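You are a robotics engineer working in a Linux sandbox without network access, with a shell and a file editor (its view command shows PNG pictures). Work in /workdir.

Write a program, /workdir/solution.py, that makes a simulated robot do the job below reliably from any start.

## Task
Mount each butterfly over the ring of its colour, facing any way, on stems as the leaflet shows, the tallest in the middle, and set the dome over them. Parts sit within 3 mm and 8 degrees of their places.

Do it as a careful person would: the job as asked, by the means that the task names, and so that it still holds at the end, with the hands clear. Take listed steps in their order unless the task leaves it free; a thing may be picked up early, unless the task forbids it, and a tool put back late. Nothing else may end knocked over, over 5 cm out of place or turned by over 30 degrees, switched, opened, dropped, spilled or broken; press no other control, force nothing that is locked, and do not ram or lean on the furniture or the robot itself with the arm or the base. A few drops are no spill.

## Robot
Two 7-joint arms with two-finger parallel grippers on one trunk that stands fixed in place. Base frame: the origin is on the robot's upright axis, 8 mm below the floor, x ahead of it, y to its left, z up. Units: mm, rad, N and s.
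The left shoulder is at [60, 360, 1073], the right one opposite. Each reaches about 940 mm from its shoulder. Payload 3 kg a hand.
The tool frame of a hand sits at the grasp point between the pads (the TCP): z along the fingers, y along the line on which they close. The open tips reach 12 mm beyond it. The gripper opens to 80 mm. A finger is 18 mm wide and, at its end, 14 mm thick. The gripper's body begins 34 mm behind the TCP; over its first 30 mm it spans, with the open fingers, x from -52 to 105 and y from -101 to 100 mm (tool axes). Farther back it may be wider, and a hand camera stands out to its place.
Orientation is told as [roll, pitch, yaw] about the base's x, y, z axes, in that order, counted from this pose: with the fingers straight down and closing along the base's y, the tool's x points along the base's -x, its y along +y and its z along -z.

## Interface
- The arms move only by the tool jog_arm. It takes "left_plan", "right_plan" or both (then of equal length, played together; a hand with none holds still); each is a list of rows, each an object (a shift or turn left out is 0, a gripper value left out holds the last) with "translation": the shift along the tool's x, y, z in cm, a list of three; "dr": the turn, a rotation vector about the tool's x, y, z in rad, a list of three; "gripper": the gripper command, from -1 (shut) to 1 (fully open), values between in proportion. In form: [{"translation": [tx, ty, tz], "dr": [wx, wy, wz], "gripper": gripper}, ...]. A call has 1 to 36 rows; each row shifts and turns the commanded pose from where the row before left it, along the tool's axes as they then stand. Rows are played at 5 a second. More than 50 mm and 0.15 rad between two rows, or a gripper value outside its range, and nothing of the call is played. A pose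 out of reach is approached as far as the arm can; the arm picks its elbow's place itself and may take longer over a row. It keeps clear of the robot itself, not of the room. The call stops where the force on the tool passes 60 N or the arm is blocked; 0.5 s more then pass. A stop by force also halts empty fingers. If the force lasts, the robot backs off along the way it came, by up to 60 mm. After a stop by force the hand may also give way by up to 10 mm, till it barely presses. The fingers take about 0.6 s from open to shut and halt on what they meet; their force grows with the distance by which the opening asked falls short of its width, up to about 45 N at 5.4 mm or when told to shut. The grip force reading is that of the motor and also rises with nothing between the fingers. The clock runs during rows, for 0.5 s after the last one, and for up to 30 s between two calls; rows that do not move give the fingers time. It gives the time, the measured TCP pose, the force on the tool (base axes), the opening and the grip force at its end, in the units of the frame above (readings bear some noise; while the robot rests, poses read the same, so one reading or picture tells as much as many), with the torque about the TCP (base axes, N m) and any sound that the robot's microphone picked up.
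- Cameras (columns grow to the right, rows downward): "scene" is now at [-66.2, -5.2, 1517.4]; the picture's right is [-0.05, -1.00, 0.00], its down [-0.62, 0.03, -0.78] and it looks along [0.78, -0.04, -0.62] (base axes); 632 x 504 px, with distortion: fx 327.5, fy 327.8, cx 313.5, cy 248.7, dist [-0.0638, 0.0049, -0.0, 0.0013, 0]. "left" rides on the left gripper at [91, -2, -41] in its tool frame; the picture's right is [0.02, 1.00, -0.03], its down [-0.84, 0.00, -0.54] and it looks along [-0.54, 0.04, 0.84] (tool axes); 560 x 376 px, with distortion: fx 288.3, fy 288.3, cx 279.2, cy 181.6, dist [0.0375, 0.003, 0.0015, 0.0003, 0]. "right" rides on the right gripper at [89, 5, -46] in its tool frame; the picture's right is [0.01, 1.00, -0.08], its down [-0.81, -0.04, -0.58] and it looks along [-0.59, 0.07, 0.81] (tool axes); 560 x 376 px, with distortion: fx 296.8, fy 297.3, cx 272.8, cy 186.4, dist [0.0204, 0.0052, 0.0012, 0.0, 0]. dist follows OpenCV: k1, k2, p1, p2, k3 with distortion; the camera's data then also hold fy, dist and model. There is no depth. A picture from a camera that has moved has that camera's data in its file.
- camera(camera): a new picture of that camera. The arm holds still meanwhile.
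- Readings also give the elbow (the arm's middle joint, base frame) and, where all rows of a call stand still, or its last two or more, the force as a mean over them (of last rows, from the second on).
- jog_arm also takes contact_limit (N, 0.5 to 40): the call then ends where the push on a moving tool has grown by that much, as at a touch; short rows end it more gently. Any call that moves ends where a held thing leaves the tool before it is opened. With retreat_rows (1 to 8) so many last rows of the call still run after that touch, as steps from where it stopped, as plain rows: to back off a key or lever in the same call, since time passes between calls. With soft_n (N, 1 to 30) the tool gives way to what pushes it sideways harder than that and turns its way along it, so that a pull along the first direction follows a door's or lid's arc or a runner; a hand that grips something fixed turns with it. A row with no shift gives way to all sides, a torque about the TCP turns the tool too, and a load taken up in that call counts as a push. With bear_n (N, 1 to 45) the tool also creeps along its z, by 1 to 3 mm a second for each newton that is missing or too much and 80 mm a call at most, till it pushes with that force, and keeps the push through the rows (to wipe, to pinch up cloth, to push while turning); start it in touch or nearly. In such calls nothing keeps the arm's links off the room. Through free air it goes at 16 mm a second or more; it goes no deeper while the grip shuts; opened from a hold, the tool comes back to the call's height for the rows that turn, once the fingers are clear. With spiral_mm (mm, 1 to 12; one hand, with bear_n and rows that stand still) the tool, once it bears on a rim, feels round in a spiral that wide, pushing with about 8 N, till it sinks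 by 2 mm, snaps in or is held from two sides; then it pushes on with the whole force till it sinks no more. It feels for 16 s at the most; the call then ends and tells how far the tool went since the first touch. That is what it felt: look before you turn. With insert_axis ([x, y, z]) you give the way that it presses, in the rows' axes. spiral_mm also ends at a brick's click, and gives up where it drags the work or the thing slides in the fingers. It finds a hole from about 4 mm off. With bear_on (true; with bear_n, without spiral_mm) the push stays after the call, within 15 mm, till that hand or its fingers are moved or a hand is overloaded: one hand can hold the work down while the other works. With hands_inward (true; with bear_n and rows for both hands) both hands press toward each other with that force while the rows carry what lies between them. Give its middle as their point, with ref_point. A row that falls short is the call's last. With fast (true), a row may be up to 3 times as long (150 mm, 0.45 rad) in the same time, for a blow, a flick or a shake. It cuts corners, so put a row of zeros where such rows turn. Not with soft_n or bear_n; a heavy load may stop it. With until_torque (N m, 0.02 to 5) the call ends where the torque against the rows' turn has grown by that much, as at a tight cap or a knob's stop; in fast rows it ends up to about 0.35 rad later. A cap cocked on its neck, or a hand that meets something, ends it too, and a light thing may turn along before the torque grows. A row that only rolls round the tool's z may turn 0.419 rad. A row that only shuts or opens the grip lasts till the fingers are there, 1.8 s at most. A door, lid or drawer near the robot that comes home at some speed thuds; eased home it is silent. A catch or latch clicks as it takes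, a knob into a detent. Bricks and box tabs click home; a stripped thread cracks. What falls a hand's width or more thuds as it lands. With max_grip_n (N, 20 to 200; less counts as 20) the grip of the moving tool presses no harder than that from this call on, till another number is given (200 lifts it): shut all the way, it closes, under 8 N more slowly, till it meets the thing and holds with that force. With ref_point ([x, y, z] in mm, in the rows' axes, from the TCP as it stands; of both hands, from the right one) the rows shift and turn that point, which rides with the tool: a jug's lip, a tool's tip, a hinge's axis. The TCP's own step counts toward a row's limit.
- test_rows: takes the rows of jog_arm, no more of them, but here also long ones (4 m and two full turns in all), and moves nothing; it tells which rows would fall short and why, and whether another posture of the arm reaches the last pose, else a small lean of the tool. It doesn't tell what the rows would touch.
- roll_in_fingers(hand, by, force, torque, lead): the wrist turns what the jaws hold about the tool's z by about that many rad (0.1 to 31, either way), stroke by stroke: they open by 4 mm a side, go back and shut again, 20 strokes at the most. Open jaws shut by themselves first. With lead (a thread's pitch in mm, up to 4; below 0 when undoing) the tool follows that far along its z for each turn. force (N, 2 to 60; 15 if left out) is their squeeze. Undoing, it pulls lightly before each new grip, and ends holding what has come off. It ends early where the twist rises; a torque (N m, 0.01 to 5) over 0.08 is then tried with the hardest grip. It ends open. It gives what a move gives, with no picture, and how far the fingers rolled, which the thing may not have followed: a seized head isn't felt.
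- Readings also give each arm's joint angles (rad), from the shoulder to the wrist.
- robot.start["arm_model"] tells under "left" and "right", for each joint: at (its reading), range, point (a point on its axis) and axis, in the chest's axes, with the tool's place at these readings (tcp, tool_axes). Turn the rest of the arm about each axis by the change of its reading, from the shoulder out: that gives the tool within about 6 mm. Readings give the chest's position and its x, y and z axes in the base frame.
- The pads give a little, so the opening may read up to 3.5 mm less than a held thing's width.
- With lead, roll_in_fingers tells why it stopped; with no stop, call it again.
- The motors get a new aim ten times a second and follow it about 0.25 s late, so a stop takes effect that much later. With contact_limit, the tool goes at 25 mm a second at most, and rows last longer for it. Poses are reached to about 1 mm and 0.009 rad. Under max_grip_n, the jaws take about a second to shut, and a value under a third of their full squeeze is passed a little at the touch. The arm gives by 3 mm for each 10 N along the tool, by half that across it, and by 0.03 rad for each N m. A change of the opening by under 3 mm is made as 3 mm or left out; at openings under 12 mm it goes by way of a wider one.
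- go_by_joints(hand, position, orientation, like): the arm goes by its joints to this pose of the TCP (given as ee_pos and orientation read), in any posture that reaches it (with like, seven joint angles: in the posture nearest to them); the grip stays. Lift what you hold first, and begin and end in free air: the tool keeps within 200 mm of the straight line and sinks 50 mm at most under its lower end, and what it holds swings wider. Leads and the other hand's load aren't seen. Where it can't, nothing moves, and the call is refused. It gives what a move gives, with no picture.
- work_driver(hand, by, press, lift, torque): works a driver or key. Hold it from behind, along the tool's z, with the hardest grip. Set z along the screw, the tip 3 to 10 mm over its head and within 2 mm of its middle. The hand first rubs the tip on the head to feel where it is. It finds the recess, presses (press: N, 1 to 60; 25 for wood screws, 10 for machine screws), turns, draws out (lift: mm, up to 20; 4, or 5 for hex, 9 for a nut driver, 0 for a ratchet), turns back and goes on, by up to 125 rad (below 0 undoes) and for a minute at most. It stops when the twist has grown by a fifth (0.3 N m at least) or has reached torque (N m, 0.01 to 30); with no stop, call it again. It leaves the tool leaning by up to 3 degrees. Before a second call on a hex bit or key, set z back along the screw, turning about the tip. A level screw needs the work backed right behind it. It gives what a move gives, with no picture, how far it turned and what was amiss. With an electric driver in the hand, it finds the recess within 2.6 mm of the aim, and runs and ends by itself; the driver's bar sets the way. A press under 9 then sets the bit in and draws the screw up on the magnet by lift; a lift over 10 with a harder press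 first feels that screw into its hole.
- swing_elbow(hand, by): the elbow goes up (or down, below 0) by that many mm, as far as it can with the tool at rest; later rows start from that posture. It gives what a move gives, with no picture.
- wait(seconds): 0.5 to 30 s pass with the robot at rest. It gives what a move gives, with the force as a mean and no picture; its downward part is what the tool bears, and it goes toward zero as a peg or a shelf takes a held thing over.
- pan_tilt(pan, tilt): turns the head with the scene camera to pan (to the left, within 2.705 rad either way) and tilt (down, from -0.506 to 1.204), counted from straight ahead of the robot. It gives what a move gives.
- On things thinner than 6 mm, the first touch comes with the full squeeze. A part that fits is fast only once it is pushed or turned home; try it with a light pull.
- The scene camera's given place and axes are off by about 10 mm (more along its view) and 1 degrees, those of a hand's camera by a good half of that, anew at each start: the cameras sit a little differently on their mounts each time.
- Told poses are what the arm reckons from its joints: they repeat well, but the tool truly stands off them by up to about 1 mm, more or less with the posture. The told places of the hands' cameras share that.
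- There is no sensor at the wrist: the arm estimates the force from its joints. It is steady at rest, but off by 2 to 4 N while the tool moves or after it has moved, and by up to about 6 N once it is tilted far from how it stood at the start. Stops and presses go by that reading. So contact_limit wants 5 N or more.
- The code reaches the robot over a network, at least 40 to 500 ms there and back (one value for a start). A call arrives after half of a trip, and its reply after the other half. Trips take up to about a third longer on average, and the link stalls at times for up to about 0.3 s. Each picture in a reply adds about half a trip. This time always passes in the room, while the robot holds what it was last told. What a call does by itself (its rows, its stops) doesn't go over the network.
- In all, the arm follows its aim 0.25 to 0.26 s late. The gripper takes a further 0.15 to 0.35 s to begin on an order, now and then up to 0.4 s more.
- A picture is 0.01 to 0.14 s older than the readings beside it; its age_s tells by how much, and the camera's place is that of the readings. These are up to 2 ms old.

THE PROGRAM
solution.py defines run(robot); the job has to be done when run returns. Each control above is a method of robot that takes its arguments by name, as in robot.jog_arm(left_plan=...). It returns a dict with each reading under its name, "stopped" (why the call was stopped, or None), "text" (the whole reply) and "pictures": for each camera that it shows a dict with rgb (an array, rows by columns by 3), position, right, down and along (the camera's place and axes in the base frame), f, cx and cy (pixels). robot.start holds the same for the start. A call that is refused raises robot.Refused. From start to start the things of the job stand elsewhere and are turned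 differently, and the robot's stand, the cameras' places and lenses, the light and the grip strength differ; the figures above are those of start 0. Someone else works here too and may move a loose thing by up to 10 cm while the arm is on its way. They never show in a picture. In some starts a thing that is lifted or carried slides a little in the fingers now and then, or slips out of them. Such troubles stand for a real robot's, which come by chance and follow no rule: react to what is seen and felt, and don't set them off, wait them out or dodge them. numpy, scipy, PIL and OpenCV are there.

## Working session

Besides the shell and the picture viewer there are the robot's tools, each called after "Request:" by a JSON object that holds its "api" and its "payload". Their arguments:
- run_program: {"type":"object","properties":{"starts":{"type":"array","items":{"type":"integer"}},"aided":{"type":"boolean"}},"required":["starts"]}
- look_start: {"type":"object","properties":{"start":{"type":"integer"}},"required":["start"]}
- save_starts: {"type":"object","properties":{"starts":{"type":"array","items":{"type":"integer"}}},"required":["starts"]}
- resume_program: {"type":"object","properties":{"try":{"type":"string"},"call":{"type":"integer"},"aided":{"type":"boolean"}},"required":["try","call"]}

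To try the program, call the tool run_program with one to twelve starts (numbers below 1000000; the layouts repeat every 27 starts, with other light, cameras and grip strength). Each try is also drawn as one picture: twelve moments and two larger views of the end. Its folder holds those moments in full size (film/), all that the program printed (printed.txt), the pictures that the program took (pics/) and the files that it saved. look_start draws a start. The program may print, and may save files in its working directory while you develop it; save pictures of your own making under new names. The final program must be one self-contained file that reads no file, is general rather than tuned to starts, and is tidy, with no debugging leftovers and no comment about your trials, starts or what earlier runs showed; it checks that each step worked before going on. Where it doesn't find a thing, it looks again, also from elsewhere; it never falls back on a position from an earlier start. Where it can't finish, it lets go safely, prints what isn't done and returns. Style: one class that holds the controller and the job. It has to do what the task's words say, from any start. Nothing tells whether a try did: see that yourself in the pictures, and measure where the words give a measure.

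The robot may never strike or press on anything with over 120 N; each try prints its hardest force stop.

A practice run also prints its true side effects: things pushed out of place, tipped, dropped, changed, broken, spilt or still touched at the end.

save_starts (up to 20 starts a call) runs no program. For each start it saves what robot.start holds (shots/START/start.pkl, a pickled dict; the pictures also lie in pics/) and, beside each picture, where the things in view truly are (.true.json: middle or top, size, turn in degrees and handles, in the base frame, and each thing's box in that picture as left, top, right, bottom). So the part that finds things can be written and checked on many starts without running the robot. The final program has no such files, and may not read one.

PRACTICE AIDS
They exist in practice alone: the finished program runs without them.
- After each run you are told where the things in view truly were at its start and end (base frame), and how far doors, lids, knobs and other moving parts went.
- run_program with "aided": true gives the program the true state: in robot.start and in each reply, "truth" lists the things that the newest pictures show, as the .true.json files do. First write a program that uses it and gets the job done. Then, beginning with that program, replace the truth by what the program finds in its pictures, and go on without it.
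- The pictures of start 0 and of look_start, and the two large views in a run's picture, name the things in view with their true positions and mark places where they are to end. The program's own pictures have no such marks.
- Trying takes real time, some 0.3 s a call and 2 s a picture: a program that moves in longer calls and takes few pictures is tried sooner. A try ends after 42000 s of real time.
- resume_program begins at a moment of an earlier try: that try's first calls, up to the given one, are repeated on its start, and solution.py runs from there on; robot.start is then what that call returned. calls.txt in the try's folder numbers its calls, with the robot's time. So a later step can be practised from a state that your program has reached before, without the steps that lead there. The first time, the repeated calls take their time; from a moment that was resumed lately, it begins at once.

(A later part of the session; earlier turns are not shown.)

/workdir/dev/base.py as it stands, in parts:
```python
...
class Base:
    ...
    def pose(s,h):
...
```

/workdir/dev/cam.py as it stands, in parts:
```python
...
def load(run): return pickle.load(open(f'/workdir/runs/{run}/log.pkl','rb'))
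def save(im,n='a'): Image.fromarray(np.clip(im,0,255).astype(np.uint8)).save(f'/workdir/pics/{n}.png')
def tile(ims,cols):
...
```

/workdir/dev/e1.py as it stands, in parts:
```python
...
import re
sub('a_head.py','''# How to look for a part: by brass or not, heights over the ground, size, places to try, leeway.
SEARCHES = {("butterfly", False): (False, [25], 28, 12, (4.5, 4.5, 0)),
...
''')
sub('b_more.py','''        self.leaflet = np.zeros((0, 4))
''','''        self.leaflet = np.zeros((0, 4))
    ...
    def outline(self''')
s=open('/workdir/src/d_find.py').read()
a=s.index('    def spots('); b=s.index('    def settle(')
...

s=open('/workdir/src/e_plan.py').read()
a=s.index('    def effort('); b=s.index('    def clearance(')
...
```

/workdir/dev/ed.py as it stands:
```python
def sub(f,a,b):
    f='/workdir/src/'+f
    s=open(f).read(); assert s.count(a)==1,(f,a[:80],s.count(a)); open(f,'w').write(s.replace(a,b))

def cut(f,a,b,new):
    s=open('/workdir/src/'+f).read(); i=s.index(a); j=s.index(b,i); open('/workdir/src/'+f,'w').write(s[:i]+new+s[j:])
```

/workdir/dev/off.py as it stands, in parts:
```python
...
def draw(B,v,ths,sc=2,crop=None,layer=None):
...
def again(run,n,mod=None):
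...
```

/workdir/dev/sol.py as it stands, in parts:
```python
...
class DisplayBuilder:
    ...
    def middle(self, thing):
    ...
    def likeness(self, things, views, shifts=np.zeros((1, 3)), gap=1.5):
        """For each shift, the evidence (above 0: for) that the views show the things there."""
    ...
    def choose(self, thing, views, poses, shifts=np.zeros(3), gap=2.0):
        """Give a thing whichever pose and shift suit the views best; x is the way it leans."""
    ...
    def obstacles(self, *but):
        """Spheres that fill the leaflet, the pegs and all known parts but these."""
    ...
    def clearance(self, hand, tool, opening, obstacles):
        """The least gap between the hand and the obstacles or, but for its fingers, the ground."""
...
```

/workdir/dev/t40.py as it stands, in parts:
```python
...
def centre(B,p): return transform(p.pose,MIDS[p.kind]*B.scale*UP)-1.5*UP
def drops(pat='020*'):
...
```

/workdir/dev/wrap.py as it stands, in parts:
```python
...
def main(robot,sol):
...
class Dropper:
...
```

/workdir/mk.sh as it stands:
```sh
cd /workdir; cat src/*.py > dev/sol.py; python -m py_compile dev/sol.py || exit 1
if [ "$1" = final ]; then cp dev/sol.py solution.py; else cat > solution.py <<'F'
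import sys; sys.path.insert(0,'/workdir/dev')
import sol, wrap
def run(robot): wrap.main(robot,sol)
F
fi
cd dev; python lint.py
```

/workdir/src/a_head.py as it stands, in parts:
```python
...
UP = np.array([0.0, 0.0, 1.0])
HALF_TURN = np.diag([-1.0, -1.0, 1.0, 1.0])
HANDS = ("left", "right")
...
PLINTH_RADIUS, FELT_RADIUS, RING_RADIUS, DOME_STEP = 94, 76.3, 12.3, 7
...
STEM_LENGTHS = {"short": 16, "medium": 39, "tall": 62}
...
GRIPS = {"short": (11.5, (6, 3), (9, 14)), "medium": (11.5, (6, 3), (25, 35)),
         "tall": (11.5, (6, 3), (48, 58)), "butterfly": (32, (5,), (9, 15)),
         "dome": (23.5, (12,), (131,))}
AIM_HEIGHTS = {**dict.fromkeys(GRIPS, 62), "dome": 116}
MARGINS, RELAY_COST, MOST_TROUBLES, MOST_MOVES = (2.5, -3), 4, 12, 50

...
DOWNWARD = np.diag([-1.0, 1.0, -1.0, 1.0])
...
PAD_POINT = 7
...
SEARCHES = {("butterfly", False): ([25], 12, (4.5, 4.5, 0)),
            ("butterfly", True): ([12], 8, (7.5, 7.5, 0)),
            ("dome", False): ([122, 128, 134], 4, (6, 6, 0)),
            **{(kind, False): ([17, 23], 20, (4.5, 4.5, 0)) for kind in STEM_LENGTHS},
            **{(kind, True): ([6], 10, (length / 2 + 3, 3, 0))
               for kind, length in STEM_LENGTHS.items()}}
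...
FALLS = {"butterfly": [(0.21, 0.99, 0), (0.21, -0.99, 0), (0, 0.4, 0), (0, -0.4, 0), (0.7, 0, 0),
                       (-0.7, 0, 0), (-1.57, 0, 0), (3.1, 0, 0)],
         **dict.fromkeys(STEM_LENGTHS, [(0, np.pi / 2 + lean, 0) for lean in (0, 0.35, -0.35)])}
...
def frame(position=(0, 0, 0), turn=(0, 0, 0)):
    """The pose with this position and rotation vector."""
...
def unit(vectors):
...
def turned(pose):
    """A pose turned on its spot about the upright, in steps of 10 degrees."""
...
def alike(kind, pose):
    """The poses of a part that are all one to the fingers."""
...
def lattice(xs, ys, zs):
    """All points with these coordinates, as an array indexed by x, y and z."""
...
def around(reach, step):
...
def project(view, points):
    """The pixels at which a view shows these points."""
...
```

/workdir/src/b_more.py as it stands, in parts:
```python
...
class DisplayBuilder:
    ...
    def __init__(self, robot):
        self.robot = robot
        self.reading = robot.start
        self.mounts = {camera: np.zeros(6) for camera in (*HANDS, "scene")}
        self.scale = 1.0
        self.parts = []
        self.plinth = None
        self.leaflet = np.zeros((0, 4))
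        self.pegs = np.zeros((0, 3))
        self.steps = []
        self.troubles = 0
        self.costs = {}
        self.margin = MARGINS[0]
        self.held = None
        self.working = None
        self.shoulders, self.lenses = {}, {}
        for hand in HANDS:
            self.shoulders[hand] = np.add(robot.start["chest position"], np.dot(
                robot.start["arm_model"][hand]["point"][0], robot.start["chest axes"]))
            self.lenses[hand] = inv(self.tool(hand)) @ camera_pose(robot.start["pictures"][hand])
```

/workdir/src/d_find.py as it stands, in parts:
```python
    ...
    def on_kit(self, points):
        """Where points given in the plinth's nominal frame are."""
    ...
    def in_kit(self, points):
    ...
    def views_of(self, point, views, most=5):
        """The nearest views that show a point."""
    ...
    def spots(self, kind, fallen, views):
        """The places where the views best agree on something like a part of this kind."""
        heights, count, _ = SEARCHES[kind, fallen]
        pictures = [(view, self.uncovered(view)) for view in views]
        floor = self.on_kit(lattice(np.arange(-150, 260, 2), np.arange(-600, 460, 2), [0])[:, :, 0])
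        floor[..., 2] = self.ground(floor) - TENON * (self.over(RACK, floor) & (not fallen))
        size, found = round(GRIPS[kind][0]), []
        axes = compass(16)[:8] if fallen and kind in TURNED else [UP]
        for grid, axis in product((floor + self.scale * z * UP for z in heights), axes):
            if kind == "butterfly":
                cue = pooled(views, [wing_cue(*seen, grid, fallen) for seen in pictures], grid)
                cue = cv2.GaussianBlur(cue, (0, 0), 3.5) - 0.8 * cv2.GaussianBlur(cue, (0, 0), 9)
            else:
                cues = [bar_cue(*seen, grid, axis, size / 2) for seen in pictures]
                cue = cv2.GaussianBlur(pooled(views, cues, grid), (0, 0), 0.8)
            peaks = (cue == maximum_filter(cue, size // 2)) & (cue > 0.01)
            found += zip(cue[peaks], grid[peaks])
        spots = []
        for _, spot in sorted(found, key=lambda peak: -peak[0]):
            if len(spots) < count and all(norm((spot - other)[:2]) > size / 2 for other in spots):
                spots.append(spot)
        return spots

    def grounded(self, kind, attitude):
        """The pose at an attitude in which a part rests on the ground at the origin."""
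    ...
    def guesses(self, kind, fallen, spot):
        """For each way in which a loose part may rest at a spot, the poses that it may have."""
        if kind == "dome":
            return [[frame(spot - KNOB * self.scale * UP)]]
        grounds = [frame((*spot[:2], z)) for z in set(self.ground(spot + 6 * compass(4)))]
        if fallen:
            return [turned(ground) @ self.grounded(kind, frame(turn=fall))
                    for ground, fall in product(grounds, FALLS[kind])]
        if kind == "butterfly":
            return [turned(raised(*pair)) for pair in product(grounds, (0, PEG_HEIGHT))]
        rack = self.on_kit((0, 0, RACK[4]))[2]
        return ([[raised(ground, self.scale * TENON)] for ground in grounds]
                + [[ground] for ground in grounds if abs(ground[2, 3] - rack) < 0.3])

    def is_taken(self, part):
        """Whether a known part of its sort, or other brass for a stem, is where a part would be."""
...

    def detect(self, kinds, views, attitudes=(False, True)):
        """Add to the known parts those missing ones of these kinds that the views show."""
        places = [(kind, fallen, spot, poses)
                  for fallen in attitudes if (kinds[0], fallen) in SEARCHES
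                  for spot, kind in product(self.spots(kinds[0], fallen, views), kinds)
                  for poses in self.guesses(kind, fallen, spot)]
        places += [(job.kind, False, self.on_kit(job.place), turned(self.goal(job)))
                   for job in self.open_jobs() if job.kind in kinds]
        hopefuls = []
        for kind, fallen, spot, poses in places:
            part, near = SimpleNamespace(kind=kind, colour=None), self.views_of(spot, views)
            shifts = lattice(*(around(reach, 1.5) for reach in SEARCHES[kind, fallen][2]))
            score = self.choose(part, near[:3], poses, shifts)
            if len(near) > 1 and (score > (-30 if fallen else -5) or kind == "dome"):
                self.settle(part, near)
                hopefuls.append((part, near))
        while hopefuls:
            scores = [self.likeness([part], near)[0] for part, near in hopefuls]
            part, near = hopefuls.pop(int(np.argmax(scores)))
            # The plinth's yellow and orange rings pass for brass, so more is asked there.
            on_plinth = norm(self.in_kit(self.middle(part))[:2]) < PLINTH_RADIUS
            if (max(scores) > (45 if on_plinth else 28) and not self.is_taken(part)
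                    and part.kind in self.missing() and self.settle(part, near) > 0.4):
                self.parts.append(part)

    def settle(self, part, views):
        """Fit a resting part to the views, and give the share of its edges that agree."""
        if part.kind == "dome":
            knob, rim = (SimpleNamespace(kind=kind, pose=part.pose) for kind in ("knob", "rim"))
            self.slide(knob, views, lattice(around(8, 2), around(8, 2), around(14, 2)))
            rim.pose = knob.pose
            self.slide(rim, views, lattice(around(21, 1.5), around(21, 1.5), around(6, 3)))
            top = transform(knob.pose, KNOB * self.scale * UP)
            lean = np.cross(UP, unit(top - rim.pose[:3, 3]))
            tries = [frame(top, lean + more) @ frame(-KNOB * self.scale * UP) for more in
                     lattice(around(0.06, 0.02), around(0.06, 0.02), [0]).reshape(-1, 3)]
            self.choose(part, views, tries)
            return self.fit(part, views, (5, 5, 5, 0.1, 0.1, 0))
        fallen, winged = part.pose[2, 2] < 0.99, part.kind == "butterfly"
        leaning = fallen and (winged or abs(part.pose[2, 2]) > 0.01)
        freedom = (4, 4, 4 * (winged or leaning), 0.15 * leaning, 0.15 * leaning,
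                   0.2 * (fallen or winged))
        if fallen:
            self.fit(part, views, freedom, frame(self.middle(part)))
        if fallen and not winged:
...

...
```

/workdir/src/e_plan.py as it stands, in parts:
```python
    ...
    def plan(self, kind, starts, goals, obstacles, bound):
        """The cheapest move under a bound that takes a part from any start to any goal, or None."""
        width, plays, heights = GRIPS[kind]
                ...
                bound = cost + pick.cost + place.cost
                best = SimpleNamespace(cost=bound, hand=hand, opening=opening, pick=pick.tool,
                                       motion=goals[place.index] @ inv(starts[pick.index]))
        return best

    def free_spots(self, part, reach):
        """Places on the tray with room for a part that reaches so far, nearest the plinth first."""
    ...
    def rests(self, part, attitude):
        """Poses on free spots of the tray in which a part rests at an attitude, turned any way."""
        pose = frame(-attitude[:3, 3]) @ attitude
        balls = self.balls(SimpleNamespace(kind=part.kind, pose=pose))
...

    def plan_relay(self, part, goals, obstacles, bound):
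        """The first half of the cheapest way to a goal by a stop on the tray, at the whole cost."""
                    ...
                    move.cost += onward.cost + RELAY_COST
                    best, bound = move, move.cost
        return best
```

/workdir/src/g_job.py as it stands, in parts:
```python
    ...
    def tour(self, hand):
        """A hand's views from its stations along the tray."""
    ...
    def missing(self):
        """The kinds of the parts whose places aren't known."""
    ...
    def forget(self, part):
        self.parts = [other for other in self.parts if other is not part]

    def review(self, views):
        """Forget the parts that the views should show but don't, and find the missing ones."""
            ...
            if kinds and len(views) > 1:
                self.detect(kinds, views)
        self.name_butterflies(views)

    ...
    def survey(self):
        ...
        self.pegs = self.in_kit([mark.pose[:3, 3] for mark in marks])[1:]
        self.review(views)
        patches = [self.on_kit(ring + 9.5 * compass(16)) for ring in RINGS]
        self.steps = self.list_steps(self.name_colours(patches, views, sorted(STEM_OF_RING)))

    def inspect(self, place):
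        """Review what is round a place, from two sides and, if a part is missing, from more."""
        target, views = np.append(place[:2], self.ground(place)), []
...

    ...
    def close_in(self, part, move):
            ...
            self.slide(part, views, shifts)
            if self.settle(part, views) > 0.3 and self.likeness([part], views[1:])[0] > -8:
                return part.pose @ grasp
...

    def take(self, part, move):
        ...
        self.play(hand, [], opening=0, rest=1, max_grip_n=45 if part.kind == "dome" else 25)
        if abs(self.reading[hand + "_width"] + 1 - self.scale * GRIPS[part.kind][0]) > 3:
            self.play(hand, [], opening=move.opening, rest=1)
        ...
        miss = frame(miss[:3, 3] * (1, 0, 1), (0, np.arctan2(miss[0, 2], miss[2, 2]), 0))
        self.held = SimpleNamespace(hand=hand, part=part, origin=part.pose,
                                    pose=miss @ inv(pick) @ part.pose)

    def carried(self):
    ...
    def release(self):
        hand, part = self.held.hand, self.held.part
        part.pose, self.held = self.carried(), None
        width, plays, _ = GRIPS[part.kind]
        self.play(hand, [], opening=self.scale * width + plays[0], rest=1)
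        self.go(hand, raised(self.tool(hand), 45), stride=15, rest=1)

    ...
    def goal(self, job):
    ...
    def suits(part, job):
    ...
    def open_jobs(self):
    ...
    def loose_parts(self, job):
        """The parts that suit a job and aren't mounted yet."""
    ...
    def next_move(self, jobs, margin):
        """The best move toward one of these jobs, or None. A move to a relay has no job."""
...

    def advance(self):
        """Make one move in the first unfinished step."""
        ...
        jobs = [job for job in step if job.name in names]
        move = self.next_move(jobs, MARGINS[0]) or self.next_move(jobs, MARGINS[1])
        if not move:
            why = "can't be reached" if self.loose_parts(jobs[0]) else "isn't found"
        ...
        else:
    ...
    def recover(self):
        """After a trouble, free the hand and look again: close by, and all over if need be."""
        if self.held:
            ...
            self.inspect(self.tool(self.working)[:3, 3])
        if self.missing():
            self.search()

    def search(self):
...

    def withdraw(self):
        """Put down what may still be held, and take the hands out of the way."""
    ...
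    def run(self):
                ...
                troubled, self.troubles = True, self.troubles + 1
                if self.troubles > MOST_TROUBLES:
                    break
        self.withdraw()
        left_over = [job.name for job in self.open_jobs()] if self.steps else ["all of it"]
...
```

```bash
cd /workdir/dev; cat > /tmp/e.py <<'E'
from ed import *
cut('d_find.py','    def detect(','    def settle','''    def credit(self, part, views):
        """The evidence for a part; less at a loose attitude, and where one was given up before."""
        doubts = sum(kind == part.kind and norm(place - self.middle(part)) < 8
                     for kind, place in self.forgotten)
        leaning = 0.01 < abs(part.pose[2, 2]) < 0.99
        return self.likeness([part], views)[0] * 0.9 ** leaning * 0.75 ** doubts

    def detect(self, kinds, views, least=28, attitudes=(False, True)):
        """Add to the known parts those missing ones of these kinds that the views show."""
        places = [(kind, fallen, spot, poses)
                  for fallen in attitudes if (kinds[0], fallen) in SEARCHES
                  for spot, kind in product(self.spots(kinds[0], fallen, views), kinds)
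                  for poses in self.guesses(kind, fallen, spot)]
        places += [(job.kind, False, self.on_kit(job.place), turned(self.goal(job)))
                   for job in self.open_jobs() if job.kind in kinds]
        hopefuls = []
        for kind, fallen, spot, poses in places:
            part, near = SimpleNamespace(kind=kind, colour=None), self.views_of(spot, views)
            shifts = lattice(*(around(reach, 1.5) for reach in SEARCHES[kind, fallen][2]))
            score = self.choose(part, near[:3], poses, shifts)
            if len(near) > 1 and (score > (-5 if kind in STEM_LENGTHS else -30) or kind == "dome"):
                self.settle(part, near)
                hopefuls.append((part, near))
        while hopefuls:
            scores = [self.credit(part, near) for part, near in hopefuls]
            part, near = hopefuls[np.argmax(scores)]
            # The plinth's yellow and orange rings pass for brass, so more is asked there.
            on_plinth = norm(self.in_kit(self.middle(part))[:2]) < PLINTH_RADIUS
            if (max(scores) > max(45 * on_plinth, least) and not self.is_taken(part)
                    and part.kind in self.missing() and self.settle(part, near) > 0.4):
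                self.parts.append(part)
            hopefuls = [hopeful for hopeful, score in zip(hopefuls, scores)
                        if score > least / 2 and hopeful[0] is not part]

''')
sub('d_find.py','''        heights, count, _ = SEARCHES[kind, fallen]
''','''        heights, count, _ = SEARCHES[kind, fallen]
        count *= 3 if self.steps else 1
''')
sub('d_find.py','''            return [turned(ground) @ self.grounded(kind, frame(turn=fall))
                    for ground, fall in product(grounds, FALLS[kind])]''','''            falls = FALLS[kind] if self.steps else FALLS[kind][:1]
            return [turned(ground) @ self.grounded(kind, frame(turn=fall))
                    for ground, fall in product(grounds, falls)]''')
sub('b_more.py','''        self.parts = []
''','''        self.parts = []
        self.forgotten = []
''')
sub('g_job.py','''        self.parts = [other for other in self.parts if other is not part]
''','''        self.parts = [other for other in self.parts if other is not part]
        self.forgotten.append((part.kind, self.middle(part)))
''')
sub('g_job.py','def review(self, views):','def review(self, views, least=28):')
sub('g_job.py','self.detect(kinds, views)','self.detect(kinds, views, least)')
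sub('g_job.py','''                break
        self.review(views)
''','''                break
        self.review(views, least=60)
        if self.missing():
            hands = sorted(HANDS, key=lambda hand: hand != self.working)
            self.review(views + [view for hand in hands for view in self.tour(hand)])
''')
sub('g_job.py','''        """Review what is round a place, from two sides and, if a part is missing, from more."""''','''        """Review what is round a place and, if a part is still missing, the whole tray."""''')
cut('g_job.py','''        if self.missing():
            self.search()''','    def withdraw','\n')
sub('g_job.py','''and look again: close by, and all over if need be."""''','''and look again."""''')
sub('g_job.py','''            if self.settle(part, views) > 0.3 and self.likeness([part], views[1:])[0] > -8:''','''            if (self.settle(part, views) > 0.3 and self.likeness([part], views)[0] > 15
                    and self.likeness([part], views[1:])[0] > -8):''')
E
PYTHONPATH=. python /tmp/e.py; cat > t47.py <<'E'
from t40 import *
sel=sys.argv[1:]
for i,(name,B,V,T,new) in enumerate(drops()):
    if name not in sel and str(i%2) not in sel: continue
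    n,P=pickle.load(open('/tmp/d/'+name.replace('/','_'),'rb')); B.reading=B.robot.start
    for t in new[:1]:
        C=[p for p in P[n:] if p.kind==t['kind'] and norm(centre(B,p)-t['centre'])<5]
        if not C: continue
        p=C[0]; jobs=[j for s in B.steps for j in s]; p.colour=B.lost.colour; k=[i for i,j in enumerate(jobs) if B.suits(p,j)][0]
        B.parts=P[:n]+[p]
        for j in jobs[:k]:
            L=[q for q in B.loose_parts(j) if q is not p]
            if L: B.forget(L[0])
            B.parts.append(SimpleNamespace(kind=j.kind,colour=j.colour,pose=B.goal(j)))
        t0=time.time(); o=''
        for _ in range(4):
            m=B.next_move([jobs[k]],2.5) or B.next_move([jobs[k]],-3)
            if not m or m.part is not p: o+=' NONE' if not m else ' other'; break
            ln=lambda t:round(np.degrees(np.arctan2(t[2,0],-t[2,2])))
            o+=f" {'D' if m.job else 'R'}{m.cost:.1f}{'!' if B.margin<0 else ''}({ln(m.pick)},{ln(m.motion@m.pick)})"
            if m.job: break
            p.pose=m.motion@p.pose; o+=f"t{np.degrees(np.arccos(np.clip(p.pose[2,2],-1,1))):.0f}"
        if t['tilt'] or 'NONE' in o or '!' in o: print(name,p.kind[0],t['tilt'],round(time.time()-t0),o,flush=True)
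E
export OMP_NUM_THREADS=1 OPENBLAS_NUM_THREADS=1; python -c "import off"; (timeout 560 python t47.py 0 > /tmp/o0 & timeout 560 python t47.py 1 > /tmp/o1; wait); sort -k2 /tmp/o0 /tmp/o1
```

```text
141/4 b 0 17  NONE
141/5 b 0 18  NONE
154/5 b 0 24  NONE
141/7 b 175 27  NONE
145/7 b 46 34  NONE
148/10 b 58 0  D2.1(30,-25)
146/10 b 58 0  D2.3(32,-25)
154/6 b 58 0  D2.5(-4,55)
141/6 b 58 0  D2.6(28,-30)
141/10 b 58 0  D3.0(6,65)
154/9 b 58 0  D3.1(-11,50)
155/4 b 58 0  D3.8(-23,35)
146/6 b 58 0  D3.8(-8,50)
148/8 b 58 0  D4.5(19,-40)
148/9 b 58 55  NONE
154/4 b 58 56  NONE
145/4 b 90 15  NONE
155/10 b 90 26  NONE
141/0 m 90 0  other
146/0 m 90 0  other
148/0 m 90 0  other
154/0 m 90 0  other
148/3 s 79 1  other
145/3 s 90 1  other
154/3 s 90 1  other
155/2 s 90 1  other
148/2 s 90 2  other
145/1 t 63 10  R7.1(4,4)t61 D1.4(51,-10)
155/1 t 68 0  D5.4(-3,65)
154/1 t 90 20  NONE
148/1 t 90 5  R10.0(10,10)t90 D3.4(65,-25)
141/1 t 90 6  R8.8(10,10)t90 D2.7(-40,50)
```

```bash
cd /workdir/dev; cat > t48.py <<'E'
from t40 import *
ims=[]
for i,(name,B,V,T,new) in enumerate(drops()):
    if name not in sys.argv[1:]: continue
    n,P=pickle.load(open('/tmp/d/'+name.replace('/','_'),'rb')); B.reading=B.robot.start; t=new[0]
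    p=[p for p in P[n:] if p.kind==t['kind'] and norm(centre(B,p)-t['centre'])<5][0]; B.parts=P[:n]+[p]; O=B.obstacles(p); o=[]
    for tilt in range(-90,91,15):
        tool=p.pose@frame(B.scale*GRIPS[p.kind][2][-1]*UP)@frame(turn=(0,np.radians(tilt),0))@DOWNWARD@frame(-PAD_POINT*UP)
        if tool[2,2]<-.6: o.append((tilt,[round(B.clearance('right',T_,B.scale*GRIPS[p.kind][0]+10,O)) for T_ in (tool,tool@HALF_TURN)]))
    print(name,p.pose[2,:3],B.in_kit(p.pose[:3,3]),o)
    c=np.array(t['centre']); v=max(B.views_of(c,V),key=lambda v:unit(v.pose[:3,3]-c)[2]); ims.append(cv2.getRectSubPix(draw(B,v,[p],2),(300,300),tuple(map(float,project(v,c)*2))))
save(tile(ims,4))
E
python t48.py 141/4 141/5 154/5 148/9 154/4 154/1 145/7
```

```text
141/4 [0. 0. 1.] [ -34.  -270.4  -21.9] [(-45, [-32, -6]), (-30, [-6, -6]), (-15, [-4, -4]), (0, [-4, -4]), (15, [-4, -4]), (30, [-4, -6]), (45, [-4, -32])]
141/5 [0. 0. 1.] [  0.8 -57.    1.6] [(-45, [-30, 15]), (-30, [8, 29]), (-15, [34, 34]), (0, [37, 37]), (15, [34, 34]), (30, [29, 9]), (45, [24, -22])]
145/7 [ 0.3 -0.7  0.7] [  16.  -218.1  -17.9] [(0, [-30, -30]), (15, [-19, -19]), (30, [-26, -26]), (45, [-32, -32]), (60, [-39, -39])]
148/9 [-0.8  0.2  0.6] [ -59.6 -101.9  -17.9] [(-90, [-5, 1]), (-75, [1, 1]), (-60, [1, 1]), (-45, [1, 1]), (-30, [1, -3]), (-15, [1, -23])]
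154/1 [-1.  0.  0.] [ 126.2 -121.8  -27.6] [(-90, [-14, -14]), (-75, [-14, -14]), (-60, [-14, -42]), (-45, [-15, -73])]
154/4 [-0.8  0.2  0.5] [ -37.7 -202.5  -18.9] [(-90, [-6, -3]), (-75, [-3, -3]), (-60, [-3, -3]), (-45, [-4, -4]), (-30, [-4, -9]), (-15, [-4, -39])]
154/5 [0. 0. 1.] [-28.  -37.4   1.3] [(-45, [-27, 16]), (-30, [4, 29]), (-15, [34, 34]), (0, [37, 37]), (15, [34, 34]), (30, [29, 8]), (45, [24, -7])]
```

View /workdir/pics/a.png

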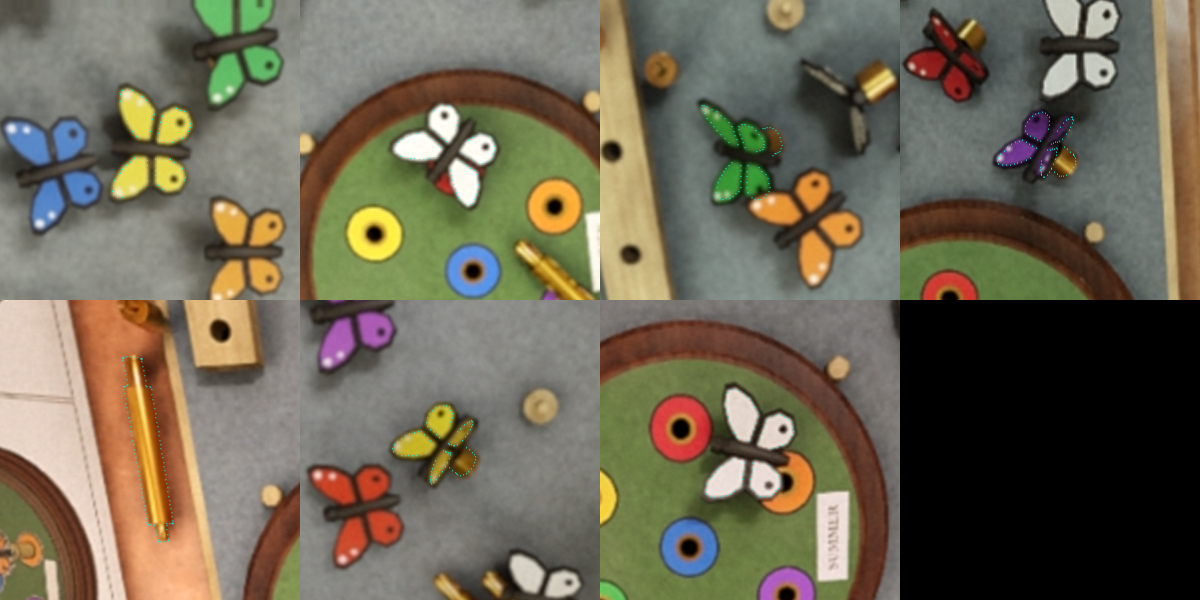

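```bash
cd /workdir/dev; cat > /tmp/e.py <<'E'
from ed import *
sub('a_head.py','''         "dome": (23.5, (12,), (131,))}
''','''         "dome": (23.5, (12,), (131,)), "wings": (42.5, (4,), (0,))}
# An awkward butterfly is set down at one of these turns, from which it tips to an easier one.
WING_TIPS, RIGHTINGS = (0, 9, 20), [(0, 0, 0), (-0.25, 0, 0), (0, 1.7, 0), (0, -1.7, 0)]
''')
sub('a_head.py','(2.5, -3), 4, 12, 50','(2.5, -3), 4, 20, 70')
sub('e_plan.py','''best = SimpleNamespace(cost=bound, hand=hand, opening=opening, pick=pick.tool,
                                       motion=goals[place.index] @ inv(starts[pick.index]))''','''best = SimpleNamespace(cost=bound, hand=hand, hold=kind, opening=opening, job=None,
                                       pick=pick.tool, motion=place.tool @ inv(pick.tool))''')
cut('e_plan.py','''        pose = frame(-attitude[:3, 3]) @ attitude''','    def plan_relay','''        pose = self.grounded(part.kind, attitude)
        balls = self.balls(SimpleNamespace(kind=part.kind, pose=pose))
        spots = self.free_spots(part, (norm(balls[:, :2], axis=1) + balls[:, 3]).max())
        twins = len(alike(part.kind, pose)) if pose[2, 2] > 0.99 else 1
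        yaws = np.arange(0, 2 * np.pi / twins, 0.35)
        return [frame(spot, yaw * UP) @ pose for spot, yaw in product(spots, yaws)]

''')
sub('e_plan.py','''                    best, bound = move, move.cost
        return best
''','''                    best, bound = move, move.cost
        return best

    def plan_aside(self, part):
        """A move that takes a part to a free spot and rights it as far as can be, or None."""
        holds, turns = {part.kind: np.eye(4)}, RIGHTINGS[:1]
        if part.kind == "butterfly":
            holds["wings"], turns = frame(WING_TIPS, np.pi / 2 * UP), RIGHTINGS
        for turn, (hold, handle) in product(turns, holds.items()):
            rests = self.rests(part, frame(turn=turn))
            if rests and rests[0][2, 2] > part.pose[2, 2] - 0.01:
                move = self.plan(hold, alike(hold, part.pose @ handle), rests @ handle,
                                 self.obstacles(part), np.inf)
                if move:
                    move.part = part
                    return move
        return None
''')
sub('g_job.py','''self.scale * GRIPS[part.kind][0]) > 3:''','''self.scale * GRIPS[move.hold][0]) > 3:''')
sub('g_job.py','''SimpleNamespace(hand=hand, part=part, origin=part.pose,''','''SimpleNamespace(hand=hand, part=part, hold=move.hold, origin=part.pose,''')
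sub('g_job.py','''        part.pose, self.held = self.carried(), None
        width, plays, _ = GRIPS[part.kind]
''','''        width, plays, _ = GRIPS[self.held.hold]
        part.pose, self.held = self.carried(), None
''')
sub('g_job.py','''    def advance(self):''','''    def easing_move(self, jobs):
        """A move that puts aside an awkward part for these jobs or one in its way, or None."""
        wanted = [self.middle(part) for job in jobs for part in self.loose_parts(job)]
        others = [part for job in self.open_jobs() if job.kind != "dome"
                  for part in self.loose_parts(job)]
        gaps = [min((norm(self.middle(part) - at) for at in wanted), default=99) for part in others]
        for index in np.argsort(gaps):
            move = gaps[index] < 65 and self.plan_aside(others[index])
            if move:
                self.troubles += 1
                return move
        return None

    def advance(self):''')
sub('g_job.py','''        move = self.next_move(jobs, MARGINS[0]) or self.next_move(jobs, MARGINS[1])
''','''        move = (self.next_move(jobs, MARGINS[0]) or self.next_move(jobs, MARGINS[1])
                or self.easing_move(jobs))
''')
sub('g_job.py','''                if self.troubles > MOST_TROUBLES:
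                    break
''','''            if self.troubles > MOST_TROUBLES:
                break
''')
E
PYTHONPATH=. python /tmp/e.py; python - <<'E'
s=open('t47.py').read()
s=s.replace("or B.next_move([jobs[k]],-3)","or B.next_move([jobs[k]],-3) or B.easing_move([jobs[k]])").replace("if not m or m.part is not p:","if not m or (m.part is not p and m.job):").replace("p.pose=m.motion@p.pose; o+=f\"","m.part.pose=m.motion@m.part.pose; o+=f\"{m.hold[0]}{'' if m.part is p else 'N'}")
open('t47.py','w').write(s)
E
export OMP_NUM_THREADS=1 OPENBLAS_NUM_THREADS=1; python -c "import off"; (timeout 560 python t47.py 141/4 141/7 145/7 148/9 > /tmp/o0 & timeout 560 python t47.py 154/4 145/4 155/10 154/1 > /tmp/o1; wait); sort -k2 /tmp/o0 /tmp/o1
```

```text
141/4 b 0 28  R2.7!(-5,-5)wt0 D7.0!(-15,-15)
141/7 b 175 42  R4.5!(35,-48)bt97 R7.8(7,7)bt97 D3.2(47,-50)
145/7 b 46 32  NONE
148/9 b 58 51  NONE
154/4 b 58 75  R0.4!(5,5)wNt57 R10.8(18,18)bt57 D2.3(-12,45)
155/10 b 90 26  NONE
145/4 b 90 31  R7.6!(-35,-35)bNt89 R10.4!(-24,65)wt0 D0.2(5,5)
154/1 t 90 80  R0.3!(0,0)sNt90 R0.5!(0,0)sNt90 R0.5!(0,0)sNt90 R0.5!(0,0)sNt90
```

```bash
cd /workdir/dev; cat > /tmp/e.py <<'E'
from ed import *
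sub('a_head.py','''WING_TIPS, RIGHTINGS = (0, 9, 20), [(0, 0, 0), (-0.25, 0, 0), (0, 1.7, 0), (0, -1.7, 0)]
''','''RIGHTINGS = [(0, 0, 0), (-0.25, 0, 0), (-0.9, 0, 0), (0, 1.7, 0), (0, -1.7, 0)]
WING_TIPS = (0, 9, 20)
''')
E
PYTHONPATH=. python /tmp/e.py; python t47.py 155/10; cd ..; sh mk.sh; cp dev/sol.py dev/sol022.py; cat > solution.py <<'F'
import sys; sys.path.insert(0,'/workdir/dev')
import sol022 as sol, wrap
def chance(s):
    s.k=getattr(s,'k',0)
    hit=s.k<4 and s.rng.random()<(0.45 if 27<s.w<36 else 0.15 if s.w<20 else 0); s.k+=hit; return hit
def run(robot): wrap.main(wrap.Dropper(robot,chance),sol)
F
```

```text
155/10 b 90 27  NONE
1472 lines; long: [834, 859, 1311]
```

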